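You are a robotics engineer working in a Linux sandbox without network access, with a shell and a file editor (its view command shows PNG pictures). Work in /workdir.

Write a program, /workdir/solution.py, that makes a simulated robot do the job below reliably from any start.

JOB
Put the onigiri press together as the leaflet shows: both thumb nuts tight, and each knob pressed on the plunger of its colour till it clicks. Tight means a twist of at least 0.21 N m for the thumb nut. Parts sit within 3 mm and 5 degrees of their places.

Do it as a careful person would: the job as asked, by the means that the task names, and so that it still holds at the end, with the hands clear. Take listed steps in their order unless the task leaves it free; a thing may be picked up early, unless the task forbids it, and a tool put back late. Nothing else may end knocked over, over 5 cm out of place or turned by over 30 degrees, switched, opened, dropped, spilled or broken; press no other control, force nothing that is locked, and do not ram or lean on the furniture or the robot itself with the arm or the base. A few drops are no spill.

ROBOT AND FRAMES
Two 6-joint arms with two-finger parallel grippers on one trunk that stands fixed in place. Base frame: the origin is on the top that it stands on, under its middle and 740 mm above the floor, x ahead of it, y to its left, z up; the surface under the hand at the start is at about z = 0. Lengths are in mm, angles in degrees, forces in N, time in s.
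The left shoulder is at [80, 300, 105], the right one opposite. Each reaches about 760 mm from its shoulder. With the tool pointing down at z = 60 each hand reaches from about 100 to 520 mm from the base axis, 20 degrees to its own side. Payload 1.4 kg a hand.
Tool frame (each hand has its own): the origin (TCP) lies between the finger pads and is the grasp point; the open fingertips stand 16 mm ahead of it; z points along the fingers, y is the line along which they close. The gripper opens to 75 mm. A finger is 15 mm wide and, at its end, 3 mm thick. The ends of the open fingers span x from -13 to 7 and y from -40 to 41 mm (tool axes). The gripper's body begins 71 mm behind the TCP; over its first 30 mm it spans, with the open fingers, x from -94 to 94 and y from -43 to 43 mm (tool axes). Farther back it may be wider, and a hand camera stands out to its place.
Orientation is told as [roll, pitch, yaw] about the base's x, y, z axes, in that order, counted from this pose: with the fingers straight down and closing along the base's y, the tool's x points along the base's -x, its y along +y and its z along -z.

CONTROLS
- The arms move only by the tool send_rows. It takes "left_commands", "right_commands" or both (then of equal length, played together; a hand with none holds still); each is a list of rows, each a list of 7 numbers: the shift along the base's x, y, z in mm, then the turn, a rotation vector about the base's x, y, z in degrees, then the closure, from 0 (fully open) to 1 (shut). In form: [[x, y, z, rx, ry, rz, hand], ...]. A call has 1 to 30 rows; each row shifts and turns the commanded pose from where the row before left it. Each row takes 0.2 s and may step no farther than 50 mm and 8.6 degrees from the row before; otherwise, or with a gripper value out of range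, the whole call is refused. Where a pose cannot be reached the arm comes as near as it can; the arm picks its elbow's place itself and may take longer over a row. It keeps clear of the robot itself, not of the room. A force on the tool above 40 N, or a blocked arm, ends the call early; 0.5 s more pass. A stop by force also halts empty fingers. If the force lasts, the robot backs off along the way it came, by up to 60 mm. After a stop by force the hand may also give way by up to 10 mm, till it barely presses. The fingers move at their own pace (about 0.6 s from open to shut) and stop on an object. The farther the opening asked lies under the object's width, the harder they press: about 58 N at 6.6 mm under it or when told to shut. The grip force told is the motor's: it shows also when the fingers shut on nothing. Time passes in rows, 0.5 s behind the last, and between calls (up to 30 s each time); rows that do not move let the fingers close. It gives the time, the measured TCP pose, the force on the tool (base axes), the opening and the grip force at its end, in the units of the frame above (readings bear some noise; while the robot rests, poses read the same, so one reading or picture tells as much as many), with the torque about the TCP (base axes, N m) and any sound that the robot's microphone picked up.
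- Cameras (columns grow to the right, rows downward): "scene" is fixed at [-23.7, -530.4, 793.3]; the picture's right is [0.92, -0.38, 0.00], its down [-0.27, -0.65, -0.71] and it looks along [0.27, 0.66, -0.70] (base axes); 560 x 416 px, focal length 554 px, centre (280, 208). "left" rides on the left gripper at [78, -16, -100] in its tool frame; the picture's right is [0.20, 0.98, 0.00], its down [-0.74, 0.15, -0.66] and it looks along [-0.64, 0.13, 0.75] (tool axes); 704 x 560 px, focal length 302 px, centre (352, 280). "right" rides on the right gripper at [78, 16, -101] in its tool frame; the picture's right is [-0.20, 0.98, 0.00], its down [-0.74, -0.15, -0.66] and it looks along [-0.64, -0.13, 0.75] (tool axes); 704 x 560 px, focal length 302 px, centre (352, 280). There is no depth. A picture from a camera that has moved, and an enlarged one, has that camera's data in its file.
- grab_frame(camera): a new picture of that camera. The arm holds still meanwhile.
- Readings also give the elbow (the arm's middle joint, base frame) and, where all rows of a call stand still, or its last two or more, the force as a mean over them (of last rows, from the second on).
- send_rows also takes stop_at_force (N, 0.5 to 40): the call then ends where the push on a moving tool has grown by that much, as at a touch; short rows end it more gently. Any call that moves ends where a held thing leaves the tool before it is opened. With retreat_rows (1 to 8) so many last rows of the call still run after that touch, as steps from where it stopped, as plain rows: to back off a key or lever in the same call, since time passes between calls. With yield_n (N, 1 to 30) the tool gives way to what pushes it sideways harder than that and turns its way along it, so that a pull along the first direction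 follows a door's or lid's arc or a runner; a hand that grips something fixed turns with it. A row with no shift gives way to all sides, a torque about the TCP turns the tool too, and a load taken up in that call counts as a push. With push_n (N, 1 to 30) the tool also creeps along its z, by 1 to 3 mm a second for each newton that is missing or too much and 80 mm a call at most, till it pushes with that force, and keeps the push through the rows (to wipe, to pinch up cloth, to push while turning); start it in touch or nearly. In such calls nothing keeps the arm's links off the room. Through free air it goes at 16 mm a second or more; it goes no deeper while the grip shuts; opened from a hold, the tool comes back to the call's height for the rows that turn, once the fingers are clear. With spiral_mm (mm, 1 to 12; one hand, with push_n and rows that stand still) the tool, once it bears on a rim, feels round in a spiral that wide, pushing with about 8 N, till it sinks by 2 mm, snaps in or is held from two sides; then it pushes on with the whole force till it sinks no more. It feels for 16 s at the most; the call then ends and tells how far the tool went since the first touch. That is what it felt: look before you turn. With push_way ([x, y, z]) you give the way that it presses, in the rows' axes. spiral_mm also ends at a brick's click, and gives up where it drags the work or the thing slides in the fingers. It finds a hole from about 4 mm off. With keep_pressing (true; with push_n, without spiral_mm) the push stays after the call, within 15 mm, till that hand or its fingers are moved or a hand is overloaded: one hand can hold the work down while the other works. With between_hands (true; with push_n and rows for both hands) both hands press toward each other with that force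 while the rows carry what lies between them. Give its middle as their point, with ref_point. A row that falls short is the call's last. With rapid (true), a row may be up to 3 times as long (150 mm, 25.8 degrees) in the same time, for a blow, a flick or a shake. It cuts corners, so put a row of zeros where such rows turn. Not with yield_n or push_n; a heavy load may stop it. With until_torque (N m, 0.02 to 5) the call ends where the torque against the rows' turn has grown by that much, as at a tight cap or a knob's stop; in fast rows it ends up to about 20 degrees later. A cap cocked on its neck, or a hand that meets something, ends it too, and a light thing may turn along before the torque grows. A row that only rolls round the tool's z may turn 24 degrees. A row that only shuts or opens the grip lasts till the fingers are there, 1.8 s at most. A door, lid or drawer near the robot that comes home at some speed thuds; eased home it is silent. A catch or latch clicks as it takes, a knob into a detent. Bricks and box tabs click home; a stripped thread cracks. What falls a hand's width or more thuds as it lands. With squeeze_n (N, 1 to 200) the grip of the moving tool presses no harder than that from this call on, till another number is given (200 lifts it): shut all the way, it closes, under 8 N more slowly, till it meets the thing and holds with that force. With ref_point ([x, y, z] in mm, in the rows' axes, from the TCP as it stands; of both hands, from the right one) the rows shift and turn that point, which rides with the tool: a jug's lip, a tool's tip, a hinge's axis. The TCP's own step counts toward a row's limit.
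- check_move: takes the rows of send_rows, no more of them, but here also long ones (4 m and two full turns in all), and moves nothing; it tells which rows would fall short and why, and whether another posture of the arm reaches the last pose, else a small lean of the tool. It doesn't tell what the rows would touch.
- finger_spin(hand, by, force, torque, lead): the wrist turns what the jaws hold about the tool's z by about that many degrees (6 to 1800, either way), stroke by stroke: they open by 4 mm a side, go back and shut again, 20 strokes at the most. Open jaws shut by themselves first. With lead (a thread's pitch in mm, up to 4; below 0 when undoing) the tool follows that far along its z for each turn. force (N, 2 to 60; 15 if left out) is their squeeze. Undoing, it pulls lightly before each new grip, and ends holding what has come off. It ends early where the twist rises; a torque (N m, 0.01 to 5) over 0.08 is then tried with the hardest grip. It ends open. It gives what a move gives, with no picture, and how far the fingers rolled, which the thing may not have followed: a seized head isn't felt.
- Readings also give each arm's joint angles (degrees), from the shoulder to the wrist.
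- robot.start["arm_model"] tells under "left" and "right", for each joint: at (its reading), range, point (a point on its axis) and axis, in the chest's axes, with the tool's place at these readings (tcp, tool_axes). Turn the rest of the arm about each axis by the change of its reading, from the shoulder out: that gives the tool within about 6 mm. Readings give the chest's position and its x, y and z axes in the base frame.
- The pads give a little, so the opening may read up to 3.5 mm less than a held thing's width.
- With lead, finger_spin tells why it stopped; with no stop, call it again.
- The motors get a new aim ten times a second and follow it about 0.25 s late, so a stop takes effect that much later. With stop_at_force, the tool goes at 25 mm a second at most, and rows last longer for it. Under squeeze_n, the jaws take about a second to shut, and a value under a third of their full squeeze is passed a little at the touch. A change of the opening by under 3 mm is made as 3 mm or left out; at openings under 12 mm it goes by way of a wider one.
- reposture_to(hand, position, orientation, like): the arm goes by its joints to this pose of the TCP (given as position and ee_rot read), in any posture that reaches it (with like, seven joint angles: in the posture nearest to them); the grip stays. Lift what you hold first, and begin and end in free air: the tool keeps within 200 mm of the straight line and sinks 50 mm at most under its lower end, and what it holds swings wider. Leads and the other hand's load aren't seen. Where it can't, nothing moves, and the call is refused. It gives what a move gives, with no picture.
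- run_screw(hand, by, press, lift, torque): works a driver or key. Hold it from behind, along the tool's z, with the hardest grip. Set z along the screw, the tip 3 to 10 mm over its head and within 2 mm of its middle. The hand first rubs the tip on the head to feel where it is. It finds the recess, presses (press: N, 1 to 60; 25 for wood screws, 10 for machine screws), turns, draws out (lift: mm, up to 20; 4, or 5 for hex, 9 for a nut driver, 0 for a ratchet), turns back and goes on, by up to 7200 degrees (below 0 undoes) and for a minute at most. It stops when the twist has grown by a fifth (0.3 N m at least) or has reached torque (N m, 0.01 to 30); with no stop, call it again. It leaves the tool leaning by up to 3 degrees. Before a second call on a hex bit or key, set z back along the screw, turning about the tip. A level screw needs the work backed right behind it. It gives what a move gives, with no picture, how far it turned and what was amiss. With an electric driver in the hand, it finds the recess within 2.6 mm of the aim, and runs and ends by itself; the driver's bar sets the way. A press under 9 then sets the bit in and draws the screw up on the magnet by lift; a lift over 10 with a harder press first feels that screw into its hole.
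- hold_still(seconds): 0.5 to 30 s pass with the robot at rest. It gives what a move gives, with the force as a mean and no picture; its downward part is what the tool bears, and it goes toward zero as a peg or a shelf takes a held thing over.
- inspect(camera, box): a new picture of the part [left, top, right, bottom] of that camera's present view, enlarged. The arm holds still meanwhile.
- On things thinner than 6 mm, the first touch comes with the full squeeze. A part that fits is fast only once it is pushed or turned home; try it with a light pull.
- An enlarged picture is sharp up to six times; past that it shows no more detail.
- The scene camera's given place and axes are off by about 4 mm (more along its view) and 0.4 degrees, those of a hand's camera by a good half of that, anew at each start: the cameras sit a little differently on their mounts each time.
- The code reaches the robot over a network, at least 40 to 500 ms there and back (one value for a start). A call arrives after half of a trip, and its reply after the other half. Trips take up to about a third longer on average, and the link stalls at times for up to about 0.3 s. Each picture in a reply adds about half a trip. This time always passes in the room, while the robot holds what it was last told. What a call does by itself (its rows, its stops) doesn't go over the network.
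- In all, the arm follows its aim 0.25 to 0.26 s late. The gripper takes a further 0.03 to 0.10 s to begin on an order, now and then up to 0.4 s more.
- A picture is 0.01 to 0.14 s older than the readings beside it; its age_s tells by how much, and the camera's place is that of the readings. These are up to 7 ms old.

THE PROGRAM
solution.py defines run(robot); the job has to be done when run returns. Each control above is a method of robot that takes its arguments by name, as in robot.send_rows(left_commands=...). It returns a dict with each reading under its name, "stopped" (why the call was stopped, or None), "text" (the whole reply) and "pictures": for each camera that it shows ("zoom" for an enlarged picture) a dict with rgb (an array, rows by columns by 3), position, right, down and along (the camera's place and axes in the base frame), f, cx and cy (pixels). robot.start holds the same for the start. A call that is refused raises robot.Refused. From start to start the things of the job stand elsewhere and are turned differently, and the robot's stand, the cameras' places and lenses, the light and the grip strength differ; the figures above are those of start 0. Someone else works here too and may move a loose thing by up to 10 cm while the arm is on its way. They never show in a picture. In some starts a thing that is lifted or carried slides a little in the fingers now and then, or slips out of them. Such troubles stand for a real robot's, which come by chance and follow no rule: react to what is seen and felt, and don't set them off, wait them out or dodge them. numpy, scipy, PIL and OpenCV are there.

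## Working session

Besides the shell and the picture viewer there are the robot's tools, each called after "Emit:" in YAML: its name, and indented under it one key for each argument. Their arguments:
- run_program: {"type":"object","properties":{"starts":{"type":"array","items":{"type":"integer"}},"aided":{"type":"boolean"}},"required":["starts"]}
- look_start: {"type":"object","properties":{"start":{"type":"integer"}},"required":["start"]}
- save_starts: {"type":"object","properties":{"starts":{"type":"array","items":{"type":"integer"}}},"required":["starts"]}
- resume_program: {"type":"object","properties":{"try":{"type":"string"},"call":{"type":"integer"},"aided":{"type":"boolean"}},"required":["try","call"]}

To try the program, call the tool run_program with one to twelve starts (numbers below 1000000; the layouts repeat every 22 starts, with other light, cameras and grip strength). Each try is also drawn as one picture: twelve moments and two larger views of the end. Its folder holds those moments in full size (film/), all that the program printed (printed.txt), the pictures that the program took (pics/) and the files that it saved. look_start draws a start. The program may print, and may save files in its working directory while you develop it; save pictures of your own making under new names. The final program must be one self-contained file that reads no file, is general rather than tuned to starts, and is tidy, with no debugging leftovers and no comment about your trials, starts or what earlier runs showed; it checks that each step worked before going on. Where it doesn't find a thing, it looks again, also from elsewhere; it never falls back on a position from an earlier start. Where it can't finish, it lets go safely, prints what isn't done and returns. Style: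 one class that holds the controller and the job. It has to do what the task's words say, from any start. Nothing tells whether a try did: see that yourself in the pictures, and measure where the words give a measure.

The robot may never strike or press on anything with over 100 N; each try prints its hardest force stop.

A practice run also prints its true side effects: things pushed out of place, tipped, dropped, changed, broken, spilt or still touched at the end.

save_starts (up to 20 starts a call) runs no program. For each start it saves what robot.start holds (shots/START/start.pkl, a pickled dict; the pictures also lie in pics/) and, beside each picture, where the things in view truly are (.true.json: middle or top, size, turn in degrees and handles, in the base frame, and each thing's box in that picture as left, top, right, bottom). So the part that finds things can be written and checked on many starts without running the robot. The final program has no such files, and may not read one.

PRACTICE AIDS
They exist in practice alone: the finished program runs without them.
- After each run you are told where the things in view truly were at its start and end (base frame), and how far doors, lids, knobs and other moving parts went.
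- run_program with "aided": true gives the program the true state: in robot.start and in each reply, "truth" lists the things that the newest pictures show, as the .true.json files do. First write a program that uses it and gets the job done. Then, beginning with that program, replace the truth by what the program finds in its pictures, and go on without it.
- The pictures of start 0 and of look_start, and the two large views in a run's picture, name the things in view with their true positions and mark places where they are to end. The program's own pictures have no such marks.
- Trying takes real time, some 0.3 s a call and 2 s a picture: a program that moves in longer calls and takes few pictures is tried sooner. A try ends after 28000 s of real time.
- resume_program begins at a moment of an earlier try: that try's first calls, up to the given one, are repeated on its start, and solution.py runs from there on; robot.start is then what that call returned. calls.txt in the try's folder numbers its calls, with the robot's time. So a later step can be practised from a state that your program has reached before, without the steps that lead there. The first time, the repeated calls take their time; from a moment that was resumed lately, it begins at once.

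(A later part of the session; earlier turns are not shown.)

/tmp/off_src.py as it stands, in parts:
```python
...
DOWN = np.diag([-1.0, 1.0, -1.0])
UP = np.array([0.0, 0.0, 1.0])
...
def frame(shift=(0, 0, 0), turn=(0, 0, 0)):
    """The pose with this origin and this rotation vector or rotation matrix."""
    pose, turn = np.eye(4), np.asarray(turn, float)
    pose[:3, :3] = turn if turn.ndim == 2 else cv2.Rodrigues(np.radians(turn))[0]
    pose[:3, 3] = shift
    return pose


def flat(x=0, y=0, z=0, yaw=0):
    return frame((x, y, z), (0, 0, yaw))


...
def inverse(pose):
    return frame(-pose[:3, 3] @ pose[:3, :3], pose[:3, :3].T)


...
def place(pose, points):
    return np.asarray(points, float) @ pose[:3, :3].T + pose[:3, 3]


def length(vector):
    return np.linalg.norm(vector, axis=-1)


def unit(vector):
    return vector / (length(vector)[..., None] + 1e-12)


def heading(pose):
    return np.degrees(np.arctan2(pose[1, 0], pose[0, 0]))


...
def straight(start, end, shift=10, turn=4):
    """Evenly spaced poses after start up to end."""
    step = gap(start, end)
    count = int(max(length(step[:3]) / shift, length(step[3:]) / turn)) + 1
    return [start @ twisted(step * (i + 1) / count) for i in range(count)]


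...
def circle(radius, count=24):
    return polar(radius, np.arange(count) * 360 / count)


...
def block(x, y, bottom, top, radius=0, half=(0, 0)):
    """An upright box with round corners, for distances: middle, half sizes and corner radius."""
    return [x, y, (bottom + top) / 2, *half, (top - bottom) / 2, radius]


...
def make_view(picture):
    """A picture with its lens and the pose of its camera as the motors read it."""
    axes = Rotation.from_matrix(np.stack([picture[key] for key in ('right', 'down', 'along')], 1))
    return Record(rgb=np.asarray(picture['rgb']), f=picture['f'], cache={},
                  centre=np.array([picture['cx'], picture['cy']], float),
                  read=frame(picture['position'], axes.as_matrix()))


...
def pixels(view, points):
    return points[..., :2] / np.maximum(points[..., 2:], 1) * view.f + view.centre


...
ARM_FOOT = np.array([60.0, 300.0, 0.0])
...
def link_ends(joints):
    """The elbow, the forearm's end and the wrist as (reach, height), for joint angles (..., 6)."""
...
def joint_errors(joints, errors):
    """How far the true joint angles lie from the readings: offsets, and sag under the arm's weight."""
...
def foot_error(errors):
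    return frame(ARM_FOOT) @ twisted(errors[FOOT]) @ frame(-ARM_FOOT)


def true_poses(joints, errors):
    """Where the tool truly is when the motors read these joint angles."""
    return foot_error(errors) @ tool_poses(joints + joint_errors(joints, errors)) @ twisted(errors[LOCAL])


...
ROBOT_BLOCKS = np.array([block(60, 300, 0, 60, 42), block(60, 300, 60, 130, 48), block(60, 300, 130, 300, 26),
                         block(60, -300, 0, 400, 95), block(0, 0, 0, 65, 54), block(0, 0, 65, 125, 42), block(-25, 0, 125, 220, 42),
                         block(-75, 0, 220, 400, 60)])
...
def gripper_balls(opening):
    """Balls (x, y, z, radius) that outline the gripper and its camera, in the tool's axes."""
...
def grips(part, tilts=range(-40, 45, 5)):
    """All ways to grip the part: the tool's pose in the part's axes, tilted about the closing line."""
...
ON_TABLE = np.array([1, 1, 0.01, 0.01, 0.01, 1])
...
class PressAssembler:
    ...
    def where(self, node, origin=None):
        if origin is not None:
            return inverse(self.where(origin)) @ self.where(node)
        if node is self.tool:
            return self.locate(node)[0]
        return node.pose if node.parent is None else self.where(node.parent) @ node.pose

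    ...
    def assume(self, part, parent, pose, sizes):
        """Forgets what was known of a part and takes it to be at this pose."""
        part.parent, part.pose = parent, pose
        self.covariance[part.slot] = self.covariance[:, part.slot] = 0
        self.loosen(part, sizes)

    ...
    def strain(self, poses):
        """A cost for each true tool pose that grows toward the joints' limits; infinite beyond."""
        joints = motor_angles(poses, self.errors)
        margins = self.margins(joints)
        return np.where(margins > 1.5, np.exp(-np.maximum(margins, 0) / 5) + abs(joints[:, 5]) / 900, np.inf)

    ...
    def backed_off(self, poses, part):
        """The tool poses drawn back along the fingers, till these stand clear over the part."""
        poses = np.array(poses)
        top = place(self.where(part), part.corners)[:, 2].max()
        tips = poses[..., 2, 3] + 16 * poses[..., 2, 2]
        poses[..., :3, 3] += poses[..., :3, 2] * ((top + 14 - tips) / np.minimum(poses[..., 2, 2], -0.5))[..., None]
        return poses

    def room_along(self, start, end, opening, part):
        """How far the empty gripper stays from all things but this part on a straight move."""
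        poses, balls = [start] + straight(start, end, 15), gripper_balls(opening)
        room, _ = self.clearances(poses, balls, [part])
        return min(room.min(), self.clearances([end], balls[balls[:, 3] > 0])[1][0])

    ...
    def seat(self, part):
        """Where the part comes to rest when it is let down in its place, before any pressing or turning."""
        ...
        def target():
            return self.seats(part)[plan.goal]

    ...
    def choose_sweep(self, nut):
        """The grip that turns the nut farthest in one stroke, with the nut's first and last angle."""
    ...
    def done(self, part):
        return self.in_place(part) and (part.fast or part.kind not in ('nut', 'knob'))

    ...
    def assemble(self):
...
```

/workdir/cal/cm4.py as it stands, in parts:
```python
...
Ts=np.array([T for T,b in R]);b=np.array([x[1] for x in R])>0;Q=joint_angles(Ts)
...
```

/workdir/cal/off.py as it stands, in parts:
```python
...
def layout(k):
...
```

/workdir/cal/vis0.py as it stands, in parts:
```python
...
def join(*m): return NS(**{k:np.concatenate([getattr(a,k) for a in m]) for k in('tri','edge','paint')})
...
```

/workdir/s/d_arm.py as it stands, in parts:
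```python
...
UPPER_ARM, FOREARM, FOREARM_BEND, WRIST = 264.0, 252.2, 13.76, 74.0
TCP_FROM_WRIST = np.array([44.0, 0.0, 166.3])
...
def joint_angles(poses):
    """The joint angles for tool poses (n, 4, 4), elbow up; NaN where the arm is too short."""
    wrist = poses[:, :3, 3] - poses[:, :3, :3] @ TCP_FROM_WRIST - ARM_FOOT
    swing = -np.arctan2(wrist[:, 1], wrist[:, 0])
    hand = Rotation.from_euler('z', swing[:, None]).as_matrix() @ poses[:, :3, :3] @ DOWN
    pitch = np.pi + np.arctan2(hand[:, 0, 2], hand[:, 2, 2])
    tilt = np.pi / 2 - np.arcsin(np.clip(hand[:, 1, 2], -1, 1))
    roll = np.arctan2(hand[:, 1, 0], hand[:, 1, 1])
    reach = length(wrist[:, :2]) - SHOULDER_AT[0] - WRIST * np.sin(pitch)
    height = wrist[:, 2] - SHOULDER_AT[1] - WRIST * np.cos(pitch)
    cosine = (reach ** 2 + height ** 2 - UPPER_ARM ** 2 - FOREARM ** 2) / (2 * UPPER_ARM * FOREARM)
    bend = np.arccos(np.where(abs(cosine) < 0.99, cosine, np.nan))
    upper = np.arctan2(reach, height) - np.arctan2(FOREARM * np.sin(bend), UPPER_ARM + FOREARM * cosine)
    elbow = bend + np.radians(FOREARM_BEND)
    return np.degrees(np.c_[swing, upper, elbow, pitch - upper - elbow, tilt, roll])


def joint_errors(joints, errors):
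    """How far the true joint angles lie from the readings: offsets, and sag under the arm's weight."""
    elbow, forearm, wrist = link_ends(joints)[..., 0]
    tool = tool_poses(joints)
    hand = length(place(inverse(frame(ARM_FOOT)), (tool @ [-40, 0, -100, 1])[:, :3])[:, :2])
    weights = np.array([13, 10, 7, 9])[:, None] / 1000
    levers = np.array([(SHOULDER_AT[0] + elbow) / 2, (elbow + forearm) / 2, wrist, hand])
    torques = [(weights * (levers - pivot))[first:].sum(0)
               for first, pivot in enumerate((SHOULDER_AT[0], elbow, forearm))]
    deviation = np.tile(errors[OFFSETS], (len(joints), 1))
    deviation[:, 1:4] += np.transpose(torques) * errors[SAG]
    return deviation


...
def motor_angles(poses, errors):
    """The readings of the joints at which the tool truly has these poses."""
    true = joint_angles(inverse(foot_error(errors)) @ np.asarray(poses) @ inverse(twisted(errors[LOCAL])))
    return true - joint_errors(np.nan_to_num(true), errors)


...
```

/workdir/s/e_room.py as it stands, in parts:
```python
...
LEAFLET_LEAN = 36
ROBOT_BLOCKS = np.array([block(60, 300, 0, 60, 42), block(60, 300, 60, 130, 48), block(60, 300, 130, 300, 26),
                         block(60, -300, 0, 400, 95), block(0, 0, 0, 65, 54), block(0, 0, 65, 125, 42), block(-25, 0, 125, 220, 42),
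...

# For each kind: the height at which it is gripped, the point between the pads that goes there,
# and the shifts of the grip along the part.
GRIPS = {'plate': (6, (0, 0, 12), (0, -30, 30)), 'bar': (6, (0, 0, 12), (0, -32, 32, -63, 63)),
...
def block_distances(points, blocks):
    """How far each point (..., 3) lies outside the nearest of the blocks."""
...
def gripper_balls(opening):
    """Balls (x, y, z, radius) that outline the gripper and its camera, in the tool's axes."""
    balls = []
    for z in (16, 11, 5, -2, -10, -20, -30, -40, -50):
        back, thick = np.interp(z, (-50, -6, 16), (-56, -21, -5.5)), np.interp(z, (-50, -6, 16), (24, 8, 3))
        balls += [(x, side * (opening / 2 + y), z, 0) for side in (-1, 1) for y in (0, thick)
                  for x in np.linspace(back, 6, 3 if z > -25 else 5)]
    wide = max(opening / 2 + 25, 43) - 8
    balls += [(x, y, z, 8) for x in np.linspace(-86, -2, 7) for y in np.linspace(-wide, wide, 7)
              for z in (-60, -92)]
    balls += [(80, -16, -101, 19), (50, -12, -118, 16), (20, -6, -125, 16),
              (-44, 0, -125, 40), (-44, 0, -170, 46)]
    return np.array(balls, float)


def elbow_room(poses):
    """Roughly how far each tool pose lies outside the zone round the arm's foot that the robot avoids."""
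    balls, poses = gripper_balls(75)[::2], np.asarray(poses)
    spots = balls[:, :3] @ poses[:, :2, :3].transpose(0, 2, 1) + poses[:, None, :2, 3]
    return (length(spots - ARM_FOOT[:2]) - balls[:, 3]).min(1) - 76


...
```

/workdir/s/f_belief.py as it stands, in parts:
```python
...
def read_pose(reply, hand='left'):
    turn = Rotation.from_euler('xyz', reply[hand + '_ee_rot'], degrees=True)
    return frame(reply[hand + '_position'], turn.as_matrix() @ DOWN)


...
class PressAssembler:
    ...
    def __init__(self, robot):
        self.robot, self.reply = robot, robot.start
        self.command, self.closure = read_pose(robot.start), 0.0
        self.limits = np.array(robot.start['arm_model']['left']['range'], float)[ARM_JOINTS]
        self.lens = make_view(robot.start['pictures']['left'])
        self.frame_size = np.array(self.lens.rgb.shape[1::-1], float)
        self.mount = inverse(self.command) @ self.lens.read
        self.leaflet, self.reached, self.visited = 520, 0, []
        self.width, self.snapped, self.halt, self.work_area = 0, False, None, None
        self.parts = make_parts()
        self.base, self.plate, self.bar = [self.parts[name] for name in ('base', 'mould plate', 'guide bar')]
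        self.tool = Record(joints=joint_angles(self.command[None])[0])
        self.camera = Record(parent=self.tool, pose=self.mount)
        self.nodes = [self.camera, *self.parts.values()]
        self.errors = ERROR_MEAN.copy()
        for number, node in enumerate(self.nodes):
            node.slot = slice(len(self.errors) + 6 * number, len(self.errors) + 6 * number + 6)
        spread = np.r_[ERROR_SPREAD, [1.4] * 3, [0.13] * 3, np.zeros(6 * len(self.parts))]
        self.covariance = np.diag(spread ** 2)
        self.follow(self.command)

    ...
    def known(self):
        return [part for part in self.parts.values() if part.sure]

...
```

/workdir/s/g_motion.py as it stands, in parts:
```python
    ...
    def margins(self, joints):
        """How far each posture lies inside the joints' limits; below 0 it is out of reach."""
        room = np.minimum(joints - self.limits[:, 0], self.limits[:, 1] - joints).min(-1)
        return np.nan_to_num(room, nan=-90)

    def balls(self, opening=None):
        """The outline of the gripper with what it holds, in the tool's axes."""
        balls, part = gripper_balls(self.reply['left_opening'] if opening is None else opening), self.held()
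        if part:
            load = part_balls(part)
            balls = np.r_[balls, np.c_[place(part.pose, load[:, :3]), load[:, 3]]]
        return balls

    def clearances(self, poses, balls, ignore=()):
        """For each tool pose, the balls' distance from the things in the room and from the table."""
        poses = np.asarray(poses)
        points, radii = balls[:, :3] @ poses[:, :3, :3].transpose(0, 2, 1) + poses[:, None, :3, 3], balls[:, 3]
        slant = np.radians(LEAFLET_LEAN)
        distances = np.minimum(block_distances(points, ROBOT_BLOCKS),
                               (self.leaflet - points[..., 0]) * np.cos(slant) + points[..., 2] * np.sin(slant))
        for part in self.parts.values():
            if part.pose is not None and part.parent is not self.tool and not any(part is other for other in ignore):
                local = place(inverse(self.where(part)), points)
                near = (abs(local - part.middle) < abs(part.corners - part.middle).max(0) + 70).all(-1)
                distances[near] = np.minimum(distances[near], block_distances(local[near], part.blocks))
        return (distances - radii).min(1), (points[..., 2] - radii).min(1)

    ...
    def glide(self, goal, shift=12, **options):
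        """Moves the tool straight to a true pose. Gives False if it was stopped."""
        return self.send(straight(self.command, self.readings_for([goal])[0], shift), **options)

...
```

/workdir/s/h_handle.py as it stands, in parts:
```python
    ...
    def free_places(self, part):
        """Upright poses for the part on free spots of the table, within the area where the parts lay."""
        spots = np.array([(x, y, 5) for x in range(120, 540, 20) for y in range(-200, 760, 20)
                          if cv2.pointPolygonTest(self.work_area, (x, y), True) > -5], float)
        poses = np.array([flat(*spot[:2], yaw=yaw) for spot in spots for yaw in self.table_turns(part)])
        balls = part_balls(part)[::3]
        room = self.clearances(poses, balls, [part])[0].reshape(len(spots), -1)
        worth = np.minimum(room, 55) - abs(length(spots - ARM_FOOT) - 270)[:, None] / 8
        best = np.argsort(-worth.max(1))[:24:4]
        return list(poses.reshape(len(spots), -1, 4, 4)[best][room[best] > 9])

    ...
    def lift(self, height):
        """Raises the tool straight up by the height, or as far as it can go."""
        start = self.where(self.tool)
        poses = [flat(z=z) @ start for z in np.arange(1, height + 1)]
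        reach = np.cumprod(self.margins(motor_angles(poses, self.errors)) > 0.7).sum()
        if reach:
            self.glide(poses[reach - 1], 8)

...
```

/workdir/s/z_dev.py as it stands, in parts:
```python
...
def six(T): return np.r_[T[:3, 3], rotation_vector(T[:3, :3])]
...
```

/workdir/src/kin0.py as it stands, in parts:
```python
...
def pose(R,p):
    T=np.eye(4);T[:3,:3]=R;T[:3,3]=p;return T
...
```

Emit:
run_program:
  starts: [5]

```text
start 5: the program ran to its end; ended at 17 s after 11 calls; force stops 0; side effects: none; picture: runs/032_start5/film.png
truly, at the start (base frame, mm): onigiri press base middle [364.0, 183.0, 57.0], turned -90.0 degrees; mould plate middle [465.0, 170.0, 9.0], turned -88.0 degrees; heart ring middle [187.0, 376.0, 18.0], turned 123.0 degrees; heart plunger middle [105.0, 135.0, 45.0], turned 74.0 degrees; triangle ring middle [101.0, 58.0, 18.0], turned 153.0 degrees; triangle plunger middle [253.0, 5.0, 45.0], turned -172.0 degrees; round ring middle [212.0, 185.0, 18.0], turned -95.0 degrees; round plunger middle [186.0, -77.0, 45.0], turned -74.0 degrees; guide bar middle [534.0, 145.0, 6.0], turned -89.0 degrees; pink knob middle [266.0, 109.0, 15.0], turned 69.0 degrees; yellow knob middle [375.0, 359.0, 15.0], turned -156.0 degrees; green knob middle [229.0, 274.0, 15.0], turned 94.0 degrees; thumb nut middle [509.0, 396.0, 9.0], turned -7.0 degrees; thumb nut middle [519.0, 315.0, 9.0], turned 105.0 degrees; green divider middle [320.0, -275.0, 25.0], turned -90.0 degrees; green divider middle [320.0, -235.0, 25.0], turned -90.0 degrees
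truly, at the end (base frame, mm): onigiri press base middle [364.0, 183.0, 57.0], turned -90.0 degrees; mould plate middle [465.0, 170.0, 9.0], turned -88.0 degrees; heart ring middle [187.0, 376.0, 18.0], turned 123.0 degrees; heart plunger middle [105.0, 135.0, 45.0], turned 74.0 degrees; triangle ring middle [101.0, 58.0, 18.0], turned 153.0 degrees; triangle plunger middle [253.0, 5.0, 45.0], turned -172.0 degrees; round ring middle [212.0, 185.0, 18.0], turned -95.0 degrees; round plunger middle [186.0, -77.0, 45.0], turned -74.0 degrees; guide bar middle [534.0, 145.0, 6.0], turned -89.0 degrees; pink knob middle [266.0, 109.0, 15.0], turned 69.0 degrees; yellow knob middle [375.0, 359.0, 15.0], turned -156.0 degrees; green knob middle [229.0, 274.0, 15.0], turned 94.0 degrees; thumb nut middle [509.0, 396.0, 9.0], turned -7.0 degrees; thumb nut middle [519.0, 315.0, 9.0], turned 105.0 degrees; pink band middle [240.0, -390.0, 50.0], turned -90.0 degrees; bento box middle [370.0, -425.0, 23.0], turned -90.0 degrees
```

```bash
cd /workdir/cal; cat > w1.py <<'E'
from off import *
ims=[]
for p,q,e in pickle.load(open(sorted(glob.glob('../runs/*/w.pkl'))[-1],'rb')):
    v=make_view(p);T=true_poses(q[None],e)[0];im=cv2.resize(v.rgb[...,::-1],None,fx=1.15,fy=1.15);C=inverse(v.read)
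    def dot(P,r,col):
        P=place(C,P);u=pixels(v,P)*1.15;cv2.circle(im,(int(u[0]),int(u[1])),max(int(r*v.f*1.15/P[2]),1),col,1,cv2.LINE_AA)
    for b in gripper_balls(44): dot(place(T,b[:3]),b[3] if b[3]>10 else 0,(0,0,255))
    sw=np.radians(-q[0]);U=np.array([np.cos(sw),np.sin(sw),0]);L=link_ends(q+joint_errors(q[None],e)[0])
    W=[place(foot_error(e),ARM_FOOT+U*r+UP*h) for r,h in L]
    d=unit(W[2]-W[1]);u=np.cross(d,np.cross(UP,U));u*=np.sign(u@U)
    for w in W: dot(w,2,(255,0,0))
    for k in (20,40,60,80): dot(W[2]+k*u,2,(0,255,0))
    ims.append(im)
cv2.imwrite('../v/m.png',np.hstack(ims))
E
python3 w1.py
```

```text
(no output)
```

View /workdir/v/m.png

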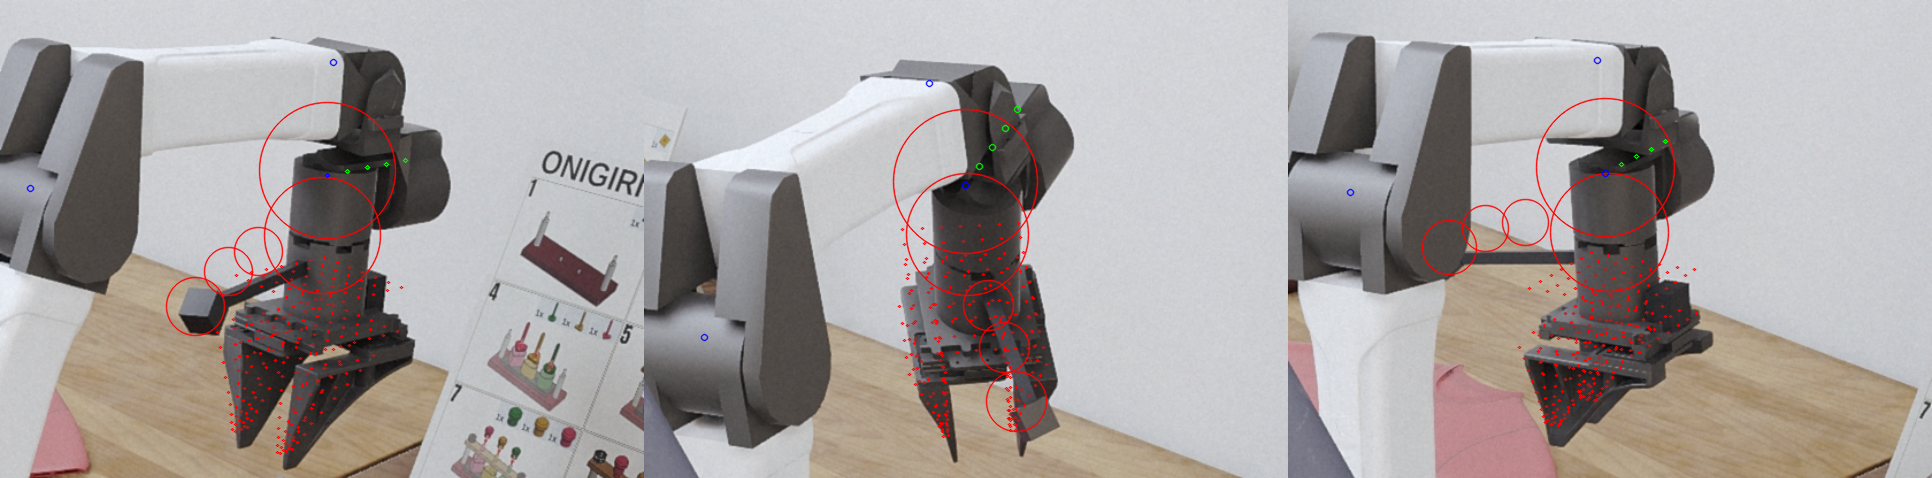

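```bash
cd /workdir; python3 - <<'E'
def sub(f,a,b):
    s=open(f).read(); assert s.count(a)==1,(f,a,s.count(a)); open(f,'w').write(s.replace(a,b))
sub('s/e_room.py',"""    balls += [(x, y, z, 8) for x in np.linspace(-86, -2, 7) for y in np.linspace(-wide, wide, 7)
              for z in (-60, -92)]
    balls += [(80, -16, -101, 19), (50, -12, -118, 16), (20, -6, -125, 16),
              (-44, 0, -125, 40), (-44, 0, -170, 46)]
""","""    balls += [(x, y, -60, 8) for x in np.linspace(-86, -2, 7) for y in np.linspace(-wide, wide, 7)]
    balls += [(x, y, -71, 8) for x in np.linspace(-86, -2, 5) for y in (-35, 0, 35)]
    balls += [(80, -16, -101, 17), (55, -13, -101, 8), (30, -10, -101, 8), (5, -6, -101, 8), (-78, 0, -85, 18)]
    balls += [(-44, 0, z, 32) for z in (-95, -120, -145, -170)]
""")
E
cd cal; cat > cm5.py <<'E'
from cm4 import *
B=gripper_balls(75);P=np.einsum('nij,kj->nki',Ts[:,:3,:3],B[:,:3])+Ts[:,None,:3,3]-ARM_FOOT
V=np.cross(UP,U);L=np.stack([(P*U[:,None]).sum(-1),(P*V[:,None]).sum(-1),P[...,2]],-1)
q2=np.radians(Q[:,1])[:,None];x,z=L[...,0]-20,L[...,2]-105
A=np.stack([x*np.cos(q2)-z*np.sin(q2),L[...,1],x*np.sin(q2)+z*np.cos(q2)],-1)
def parts(p):
    d1=block_distances(P,np.array([block(0,0,-50,p[1],p[0])]))
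    d2=block_distances(L,np.array([block(p[2],0,-50,p[3],p[4],(0,p[5]))]))
    d3=block_distances(A,np.array([block(p[8],0,0,264,p[6],(0,p[7]))]))
    return (np.array([d1,d2,d3])-B[:,3]).min(2)
def res(p):
    d=parts(p).min(0);return np.where(b,d,np.minimum(d,0))
for p0 in ([55,50,20,110,45,10,40,10,0],[60,30,15,130,50,5,45,5,0]):
    s=least_squares(res,p0,loss='cauchy',f_scale=2,max_nfev=40,diff_step=1e-3)
    r=s.fun[b];print(s.x,round(s.cost),np.percentile(r,[2,10,25,50,75,90,98]),np.bincount(parts(s.x)[:,b].argmin(0)))
for n in np.flatnonzero(s.fun>12)[::6]: print(s.fun[n].round(),Q[n].round(),Ts[n,:3,3].round())
E
python3 cm5.py
```

```text
[  50.3  -522.88   14.    113.82   57.68   -7.41   51.17   -6.24   -2.59] 3858 [-15.73  -8.01  -2.15   0.45   4.45  24.2   38.16] [  0 779 223]
[-26.49 934.76  35.34 113.54  34.73   3.1   68.97 -13.27 -19.19] 3857 [-16.05  -8.24  -2.25   0.35   4.39  23.95  37.89] [  0 744 258]
30.0 [ 66. -29. 151.  48. 110. -94.] [221. 183.  46.]
13.0 [ 76.  -4. 139.  65. 110. -39.] [167. 215.  43.]
14.0 [-101.  -24.  147.   59.   69.   84.] [134. 454.  48.]
18.0 [102. -25. 146.  57. 101. -99.] [ 99. 125.  41.]
27.0 [-76. -21. 144.  60.  66. -95.] [124. 446.  27.]
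36.0 [ 39.   8. 139.  63.  57.  44.] [ 79. 137.  39.]
36.0 [ 55. -14. 147.  51.  77.  76.] [ 86. 129.  14.]
25.0 [ 74. -38. 152.  50.  93. -92.] [159. 149.  40.]
31.0 [-91.  16. 125.  79.  70.  22.] [131. 420.  59.]
15.0 [ 54. -34. 146.  57.  76. -49.] [137. 180.  46.]
17.0 [ 61. -11. 145.  62. 117. -57.] [206. 258.  44.]
28.0 [ 87. -10. 136.  60.  94. -34.] [104. 157.  35.]
32.0 [ 77. -22. 141.  60.  98.  82.] [ 79. 137.  39.]
15.0 [ 69. -22. 143.  61.  94. 113.] [ 94. 131.  32.]
13.0 [ 49. -34. 148.  55.  77. -48.] [147. 190.  37.]
38.0 [ 97.  -6. 138.  57. 101. -51.] [107. 144.  24.]
18.0 [-69. -21. 145.  58.  82.  71.] [167. 406.  30.]
35.0 [ 95. -17. 143.  55.  95. -73.] [101. 138.  26.]
36.0 [-77. -38. 159.  37.  81.  75.] [167. 455.  21.]
31.0 [-94.   4. 133.  68.  71.  35.] [128. 428.  44.]
90.0 [ 97.  -2. 133.  54. 113. -77.] [140.  84.  44.]
16.0 [ 65. -21. 142.  68. 111. 112.] [143. 175.  35.]
34.0 [ 45.   6. 136.  62.  68.  39.] [ 87. 148.  25.]
44.0 [ 80. -24. 153.  40. 105. -82.] [175. 142.  18.]
14.0 [-50.  -9. 143.  58.  85.  23.] [154. 363.  15.]
30.0 [-76. -35. 153.  47.  61. -87.] [143. 457.  26.]
40.0 [ 93. -18. 155.  40. 128. -57.] [184. 160.  33.]
15.0 [ 66. -28. 139.  66.  76. -80.] [122. 166.  59.]
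```

```bash
cd /workdir/cal; cat > cm5.py <<'E'
from cm4 import *
B=gripper_balls(75);P=np.einsum('nij,kj->nki',Ts[:,:3,:3],B[:,:3])+Ts[:,None,:3,3]-ARM_FOOT
V=np.cross(UP,U);L=np.stack([(P*U[:,None]).sum(-1),(P*V[:,None]).sum(-1),P[...,2]],-1)
q2=np.radians(Q[:,1])[:,None];x,z=L[...,0]-20,L[...,2]-105
A=np.stack([x*np.cos(q2)-z*np.sin(q2),L[...,1],x*np.sin(q2)+z*np.cos(q2)],-1)
def parts(p):
    d1=block_distances(P,np.array([block(0,0,-50,p[1],0,(p[0],p[9]))]))-p[10]
    d2=block_distances(L,np.array([block(p[2],0,-50,p[3],p[4],(0,p[5]))]))
    d3=block_distances(A,np.array([block(p[8],0,0,264,p[6],(0,p[7]))]))
    d4=block_distances(P+ARM_FOOT,np.array([block(0,0,0,200,p[11])]))
    return (np.array([d1,d2,d3,d4])-B[:,3]).min(2)
def res(p):
    d=parts(p).min(0);return np.where(b,d,np.minimum(d,0))
for p0 in ([36,20,20,110,50,1,48,1,0,100,20,70],):
    s=least_squares(res,p0,loss='cauchy',f_scale=2,max_nfev=40,diff_step=1e-3)
    r=s.fun[b];print(s.x,round(s.cost),np.percentile(r,[2,10,25,50,75,90,98]),np.bincount(parts(s.x)[:,b].argmin(0)))
for n in np.flatnonzero(abs(s.fun)>10)[::6]: print(s.fun[n].round(),Q[n].round(),Ts[n,:3,3].round(),parts(s.x)[:,n].argmin())
E
python3 cm5.py
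```

```text
[  9.14  43.63  17.55 114.04  53.38  -5.59  49.4   -5.84  -1.29  78.14  34.31  55.23] 2307 [-17.21  -8.51  -3.05  -0.26   1.49   3.3    6.37] [282 542 173   5]
-24.0 [ 21.   9. 140.  67.  84.   8.] [110. 255.  20.] 1
-11.0 [  0. -11. 146.  61. 100. -31.] [144. 352.  20.] 1
-12.0 [ 33.   4. 131.  75.  95.  -3.] [153. 262.  53.] 2
-15.0 [ 19.  11. 136.  75. 106. -17.] [144. 332.  48.] 1
-14.0 [ 22. -16. 129.  82.  93. -10.] [150. 281.  98.] 2
-12.0 [ 53. -29. 127.  85.  95.  -1.] [123. 241. 123.] 2
-10.0 [-21.  14. 133.  71. 101. -13.] [124. 369.  30.] 1
-17.0 [ -8.  -6. 143.  67.  85.  11.] [132. 288.  28.] 1
-13.0 [ 55.  10. 135.  75. 105. -17.] [148. 271.  50.] 1
-11.0 [ 38.   9. 139.  69. 108. -22.] [156. 309.  33.] 1
-10.0 [ 19.  -2. 132.  76. 101. -11.] [164. 306.  63.] 2
-18.0 [ 51.  11. 135.  66.  88.   4.] [111. 222.  14.] 0
-19.0 [-26. -57. 162.  55.  72. -78.] [182. 348.  14.] 1
-23.0 [-20.  -3. 142.  67.  81.   8.] [135. 292.  29.] 1
```

```bash
cd /workdir; python3 - <<'E'
def sub(f,a,b):
    s=open(f).read(); assert s.count(a)==1,(f,a,s.count(a)); open(f,'w').write(s.replace(a,b))
d='s/d_arm.py'
sub(d,'elbow up; NaN where the arm is too short."""','elbow up, and straight if the arm is too short."""')
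sub(d,"bend = np.arccos(np.where(abs(cosine) < 0.99, cosine, np.nan))","bend = np.arccos(np.clip(cosine, -1, 1))")
sub(d,"return true - joint_errors(np.nan_to_num(true), errors)","return true - joint_errors(true, errors)")
sub(d,'''def joint_errors(''','''def wrist_balls(poses):
    """For tool poses (n, 4, 4), the centres of balls round the wrist's motors, and their radii."""
    wrist = poses[:, :3, 3] - poses[:, :3, :3] @ TCP_FROM_WRIST
    across = unit(np.cross(UP, wrist - ARM_FOOT))
    outward = unit(np.cross(poses[:, :3, 2], across))
    back = np.cross(outward, across)
    steps = np.stack([48 * outward, 75 * outward, 40 * (outward + back), WRIST * back], 1)
    return wrist[:, None] + steps, np.array([35, 36, 36, 45])


def joint_errors(''')
sub('s/f_belief.py',"""        self.lens = make_view(""","""        self.limits[2, 0] = FOREARM_BEND + 12
        self.lens = make_view(""")
g='s/g_motion.py'
sub(g,"""        room = np.minimum(joints - self.limits[:, 0], self.limits[:, 1] - joints).min(-1)
        return np.nan_to_num(room, nan=-90)
""","""        return np.minimum(joints - self.limits[:, 0], self.limits[:, 1] - joints).min(-1)
""")
sub(g,"def clearances(self, poses, balls, ignore=()):","def clearances(self, poses, balls, ignore=(), wrist=True):")
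sub(g,"""        slant = np.radians(LEAFLET_LEAN)
""","""        if wrist:
            points, radii = [np.concatenate(pair, axis) for pair, axis in zip(zip((points, radii), wrist_balls(poses)), (1, 0))]
        slant = np.radians(LEAFLET_LEAN)
""")
sub('s/h_handle.py',"self.clearances(poses, balls, [part])[0].reshape","self.clearances(poses, balls, [part], wrist=False)[0].reshape")
e='s/e_room.py'
sub(e,"ROBOT_BLOCKS = np.array([","ROBOT_BLOCKS = np.array([block(60, 300, 0, 14, half=(36, 100)), ")
sub(e,"""
# For each kind""","""AVOIDED_BLOCKS = np.array([block(60, 300, 0, 400, 72), block(60, 300, 0, 72, 34, (9, 78)),
                           block(0, 0, 0, 400, 62)])

# For each kind""")
sub(e,"""    spots = balls[:, :3] @ poses[:, :2, :3].transpose(0, 2, 1) + poses[:, None, :2, 3]
    return (length(spots - ARM_FOOT[:2]) - balls[:, 3]).min(1) - 76
""","""    points = balls[:, :3] @ poses[:, :3, :3].transpose(0, 2, 1) + poses[:, None, :3, 3]
    return (block_distances(points, AVOIDED_BLOCKS) - balls[:, 3]).min(1)
""")
sub(e,"the zone round the arm's foot that the robot avoids","the zone round its own body that the robot avoids")
E
cat > cal/mock.py <<'E'
from off import *
def keepout(Ts,opening):
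    p=[9.14,43.63,17.55,114.04,53.38,-5.59,49.4,-5.84,-1.29,78.14,34.31,55.23];Ts=np.array(Ts);Q=joint_angles(Ts);sw=np.radians(-Q[:,0]);U=np.c_[np.cos(sw),np.sin(sw),0*sw]
    B=gripper_balls(opening);B[B[:,0]>20,3]=np.minimum(B[B[:,0]>20,3],10);P=np.einsum('nij,kj->nki',Ts[:,:3,:3],B[:,:3])+Ts[:,None,:3,3]-ARM_FOOT
    V=np.cross(UP,U);L=np.stack([(P*U[:,None]).sum(-1),(P*V[:,None]).sum(-1),P[...,2]],-1)
    q2=np.radians(Q[:,1])[:,None];x,z=L[...,0]-20,L[...,2]-105
    A=np.stack([x*np.cos(q2)-z*np.sin(q2),L[...,1],x*np.sin(q2)+z*np.cos(q2)],-1)
    d=[block_distances(P,np.array([block(0,0,-50,p[1],0,(p[0],p[9]))]))-p[10],block_distances(L,np.array([block(p[2],0,-50,p[3],p[4],(0,p[5]))])),
       block_distances(A,np.array([block(p[8],0,0,264,p[6],(0,p[7]))])),block_distances(P+ARM_FOOT,np.array([block(0,0,0,200,p[11])]))]
    return (np.array(d)-B[:,3]).min((0,2))
class Bot:
    Refused=KeyError
    def __init__(s,start): s.start=start;s.T=read_pose(start);s.opening=75;s.checks=0;s.rows=0;s.block=0
    def walk(s,rows):
        T=s.T;short=[]
        for i,r in enumerate(rows):
            G=frame(T[:3,3]+r[:3],frame(turn=r[3:6])[:3,:3]@T[:3,:3]);P=np.array(straight(T,G,6,3))
            ok=(keepout(P,s.opening)>0)&(s.a.margins(joint_angles(P))>-1.5)
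            if not ok.all():
                short.append(i+1);n=ok.argmin()
                if s.real: return (P[n-1] if n else T),short
            T=G
        return T,short
    def check_move(s,left_commands):
        s.checks+=1;s.real=False;T,short=s.walk(left_commands)
        return {'text':'would fall short: row '+', '.join(map(str,short))+' (' if short else 'ok'}
    def send_rows(s,left_commands=None,right_commands=None,**k):
        short=[]
        if left_commands:
            s.real=True;s.rows+=len(left_commands);s.T,short=s.walk(left_commands);s.opening=max(75.5*(1-left_commands[-1][6]),s.block)
        if short: s.a.log.append('SHORT')
        return dict(left_position=s.T[:3,3],left_ee_rot=Rotation.from_matrix(s.T[:3,:3]@DOWN).as_euler('xyz',degrees=True),left_opening=s.opening,stopped=None,text='out of reach' if short else '',left_contact_force=[0,0,0],left_torque=[0,0,0])
class Mock(PressAssembler):
    def look(s,*p,**k): return {x.name:1 for x in s.parts.values()}
    def said(s,*w):
        if w[0]=='plan': s.log.append('%s:%d/%.0f'%(''.join(x[:2] for x in w[1].split()),w[2],w[4]))
    def mishap(s,t):
        import traceback
        s.log.append('**%s@%s**'%(str(t)[:28],'<'.join(f.name for f in traceback.extract_tb(t.__traceback__)[::-1][:3])));s.bad+=1
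    def finished(s,p):
        if not s.done(p): s.log.append('FAILED r%.0f'%length((s.where(p)[:3,3]-ARM_FOOT)[:2]))
    def grip(s,part,way):
        s.robot.block=way.width-1;return super().grip(part,way)
    def release(s,part,parent,*a,**k):
        s.robot.block=0;super().release(part,parent,*a,**k)
    def lower(s,part,target):
        s.glide(target()@inverse(part.pose));return True
    def press_home(s,k,t): k.fast=True
    def tighten(s,nut):
        s.choose_sweep(nut);nut.fast=True;nut.pose=nut.pose@flat(z=-8)
def mock(k):
    a=layout(k);a.__class__=Mock;a.robot=Bot(a.robot.start);a.robot.a=a;a.log=[];a.bad=0
    a.work_area=cv2.convexHull(np.float32([a.where(p)[:2,3] for p in a.known()]));a.lift(25)
    return a
if __name__=='__main__':
    for k in map(int,sys.argv[1:]):
        t0=time.time();a=mock(k);a.assemble()
        print(k,'%.0fs'%(time.time()-t0),'chk',a.robot.checks,*[x for x in a.log if ':' not in x or float(x.split('/')[-1])>3.5 or '**' in x][:9],'picks',sum('/' in x for x in a.log),flush=True)
E
cd cal; (python3 mock.py 0 1 2 3 4 5 6 7 8 9 10 > /tmp/a.txt 2>&1 &  python3 mock.py 11 12 13 14 15 16 17 18 19 20 21 > /tmp/b.txt 2>&1; wait); cat /tmp/a.txt /tmp/b.txt | cut -c1-330
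```

```text
0 12s chk 16 picks 13
1 18s chk 47 trri:35/5 yekn:-15/4 picks 15
2 17s chk 23 heri:-35/5 picks 14
3 55s chk 305 **there is no way to grip the @move_aside<fit<step** **there is no way to grip the @move_aside<fit<step** **there is no way to grip the @move_aside<fit<step** **there is no way to grip the @move_aside<fit<step** **there is no way to grip the @move_aside<fit<step** **there is no way to grip the @move_aside<fit<step*
4 15s chk 24 grkn:-40/4 picks 13
5 15s chk 24 picks 13
6 14s chk 19 picks 13
7 16s chk 25 picks 13
8 18s chk 47 trri:-30/4 picks 14
9 13s chk 14 picks 13
10 16s chk 14 picks 13
11 13s chk 17 picks 13
12 11s chk 18 picks 13
13 13s chk 29 picks 13
14 16s chk 29 yekn:-15/6 picks 13
15 14s chk 23 picks 13
16 26s chk 94 mopl:10/4 **there is no way to grip the @move_aside<fit<step** **there is no way to grip the @move_aside<fit<step** **there is no way to grip the @move_aside<fit<step** **there is no way to grip the @move_aside<fit<step** **there is no way to grip the @move_aside<fit<step** **there is no way to grip the @move_aside
17 14s chk 17 picks 13
18 13s chk 17 heri:10/4 picks 13
19 13s chk 21 trri:-25/4 picks 13
20 15s chk 23 heri:5/4 picks 13
21 12s chk 16 ropl:-5/6 picks 13
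```

```bash
cd /workdir/cal; cat > r4.py <<'E'
from mock import *
for k,name in((3,'green knob'),(16,'second thumb nut')):
    a=mock(k);p=a.parts[name]
    for q in a.steps():
        if q is p: break
        a.assume(q,a.base,inverse(a.where(a.base))@a.seat(q),ON_TABLE)
    ways=grips(p);picks=a.where(p)@np.array([w.pose for w in ways]);hov=a.backed_off(picks,p)
    ok=np.isfinite(a.strain(picks)+a.strain(hov)+a.strain(flat(z=8)@picks));rows=[]
    for i in np.flatnonzero(ok):
        o=ways[i].width+12;ko=keepout([hov[i],picks[i],flat(z=8)@picks[i]],o)
        P=[hov[i],picks[i]];B=gripper_balls(o);pts=np.concatenate([place(T,B[:,:3]) for T in P]);d=block_distances(pts,ROBOT_BLOCKS)-np.r_[B[:,3],B[:,3]]
        rows.append([min(ko.min()+4,a.room_along(hov[i],picks[i],o,p)),ways[i].tilt,heading(picks[i]@frame(turn=DOWN)),*ko,a.room_along(hov[i],picks[i],o,p),d.min(),*B[d.argmin()%len(B),:3]])
    rows=np.array(rows);print(six(a.where(p)));print(rows[np.argsort(-rows[:,0])[:6]].round())
E
python3 r4.py
```

```text
[145. 297.   0.   0.   0. 121.]
[[  -0.  -40.   61.    6.   -4.   -4.    9.   15.    6.   25.   16.]
 [  -1.  -10.   31.    0.   -5.   -5.    1.    1.   80.  -16. -101.]
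 [  -1.  -35.   61.    4.   -5.   -5.   15.   15.    6.   25.   16.]
 [  -1.  -40.  -59.    5.   -5.   -5.    3.   15.    6.  -25.   16.]
 [  -2.  -35.  -59.    3.   -6.   -6.    6.   15.   80.  -16. -101.]
 [  -2.  -15.   31.    2.   -6.   -6.   -2.    6.   80.  -16. -101.]]
[ 140.  291.    0.   -0.   -0. -178.]
[[  -3.  -40.  -66.    1.   -7.   -7.    2.   13.    6.  -23.   16.]
 [  -4.  -35.  -66.   -1.   -8.   -8.    8.    8.   80.  -16. -101.]
 [  -4.  -30.  -66.   -3.   -8.   -8.    3.    3.   80.  -16. -101.]
 [  -4.  -15.   25.   -2.   -8.   -8.   -2.   -2.   80.  -16. -101.]
 [  -5.  -20.   25.    0.   -9.   -9.    4.    4.   80.  -16. -101.]
 [  -5.  -25.   25.    3.   -9.   -9.    0.   10.   80.  -16. -101.]]
```

```bash
cd /workdir/cal; cat > cm6.py <<'E'
import cm4
from cm4 import *
O=np.full(len(Ts),75);ex=[]
for l in open('../runs/030_start5/log.txt'):
    w=l.split(']')[1].split()
    if w[0]=='opening': o,side=int(w[1]),int(w[3])
    elif w[0]!='lag':
        for yaw,r in zip(range(-60,61,10),w[1:]):
            if r!='-': ex.append((frame(ARM_FOOT+[float(r),0,12])@flat(yaw=yaw)@frame(turn=(side*np.sign(yaw),0,0))@frame(turn=(0,-int(w[0]),0))@frame(turn=DOWN)@frame((2,0,-8)),o))
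Ts=np.r_[Ts,[e[0] for e in ex]];O=np.r_[O,[e[1] for e in ex]];b=np.r_[b,np.ones(len(ex),bool)];Q=joint_angles(Ts);sw=np.radians(-Q[:,0]);U=np.c_[np.cos(sw),np.sin(sw),0*sw]
B=np.array([gripper_balls(o) for o in O]);cam=B[0,:,0]>20;P=np.einsum('nij,nkj->nki',Ts[:,:3,:3],B[...,:3])+Ts[:,None,:3,3]-ARM_FOOT
V=np.cross(UP,U);L=np.stack([(P*U[:,None]).sum(-1),(P*V[:,None]).sum(-1),P[...,2]],-1)
q2=np.radians(Q[:,1])[:,None];x,z=L[...,0]-20,L[...,2]-105
A=np.stack([x*np.cos(q2)-z*np.sin(q2),L[...,1],x*np.sin(q2)+z*np.cos(q2)],-1)
def parts(p):
    d1=block_distances(P,np.array([block(0,0,-50,p[1],0,(p[0],p[2]))]))-p[3]
    d2=np.hypot(np.maximum(np.hypot(x,z)-p[4],0),np.maximum(abs(L[...,1])-p[5],0))-p[3]
    d3=block_distances(A,np.array([block(p[8],0,0,264,0,(p[6],p[7]))]))-p[3]
    d4=block_distances(P+ARM_FOOT,np.array([block(0,0,0,200,p[9])]))
    d5=block_distances(P,np.array([block(0,0,0,p[10],p[11])]))-p[3]
    return (np.array([d1,d2,d3,d4,d5])-B[0,:,3]+cam*p[12]).min(2)
def res(p):
    d=parts(p).min(0);return np.where(b,d,np.minimum(d,0))
s=least_squares(res,[25,60,95,18,33,30,25,25,1,55,80,30,3],loss='cauchy',f_scale=2,max_nfev=30,diff_step=1e-3)
r=s.fun[b];print(list(s.x.round(1)),round(s.cost),np.percentile(r,[2,10,25,50,75,90,98]),np.percentile(r[-len(ex):],[2,10,50,90,98]),np.bincount(parts(s.x)[:,b].argmin(0)))
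E
python3 cm6.py | sed 's/np.float64//g'
```

```text
[(15.3), (50.6), (89.2), (21.3), (29.3), (7.9), (113.3), (16.9), (-103.3), (55.1), (80.0), (-68.4), (-4.5)] 2854 [-10.24  -5.49  -2.81  -0.1    2.35   4.33   7.22] [-10.53  -7.89  -0.48   3.3    5.5 ] [353 614 279   4]
```

```bash
cd /workdir/cal; python3 - <<'E'
s=open('mock.py').read()
i=s.index('    d=[block_distances');j=s.index('class Bot')
s=s[:i]+'''    d=[block_distances(P,np.array([block(0,0,-50,50.6,0,(15.3,89.2))]))-21.3,np.hypot(np.maximum(np.hypot(x,z)-29.3,0),np.maximum(abs(L[...,1])-7.9,0))-21.3,
       block_distances(A,np.array([block(-20,0,0,264,0,(30,16.9))]))-21.3,block_distances(P+ARM_FOOT,np.array([block(0,0,0,200,55)]))]
    return (np.array(d)-B[:,3]-4.5*(B[:,0]>20)).min((0,2))+4
'''+s[j:]
s=s.replace("B[B[:,0]>20,3]=np.minimum(B[B[:,0]>20,3],10);","")
open('mock.py','w').write(s)
E
python3 r4.py; python3 mock.py 3 16 | cut -c1-300
```

```text
[145. 297.   0.   0.   0. 121.]
[[ 14. -35.  61.  18.  14.  10.  15.  15.   6.  25.  16.]
 [ 10. -30.  61.  13.  10.   6.  14.  14.   6.  38. -30.]
 [  9. -40.  61.  23.  19.  15.   9.  15.   6.  25.  16.]
 [  7. -15.  46.   6.   6.   3.  15.  16.   6.  38. -30.]
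 [  6. -40.  76.  11.   7.   2.   9.  10.   6.  42. -40.]
 [  5. -25.  61.   7.   5.   1.  12.  12.   6.  38. -30.]]
[ 140.  291.    0.   -0.   -0. -178.]
[[   7.  -35.   70.    8.    8.    3.    8.    8.    6.   41.  -40.]
 [   2.  -30.   70.    1.    3.   -2.    5.    5.    6.   41.  -40.]
 [   2.  -40.   70.   14.   13.    7.    2.   12.    6.   41.  -40.]
 [   1.  -20.   25.    4.   -3.   -2.    4.    4.   80.  -16. -101.]
 [   0.  -25.   25.    8.   -1.    0.    0.   10.   80.  -16. -101.]
 [  -2.  -25.   70.   -6.   -2.   -6.    2.    2.    6.   41.  -40.]]
3 16s chk 23 grkn:-15/5 picks 13
16 18s chk 22 mopl:10/4 sethnu:-35/8 SHORT picks 13
```

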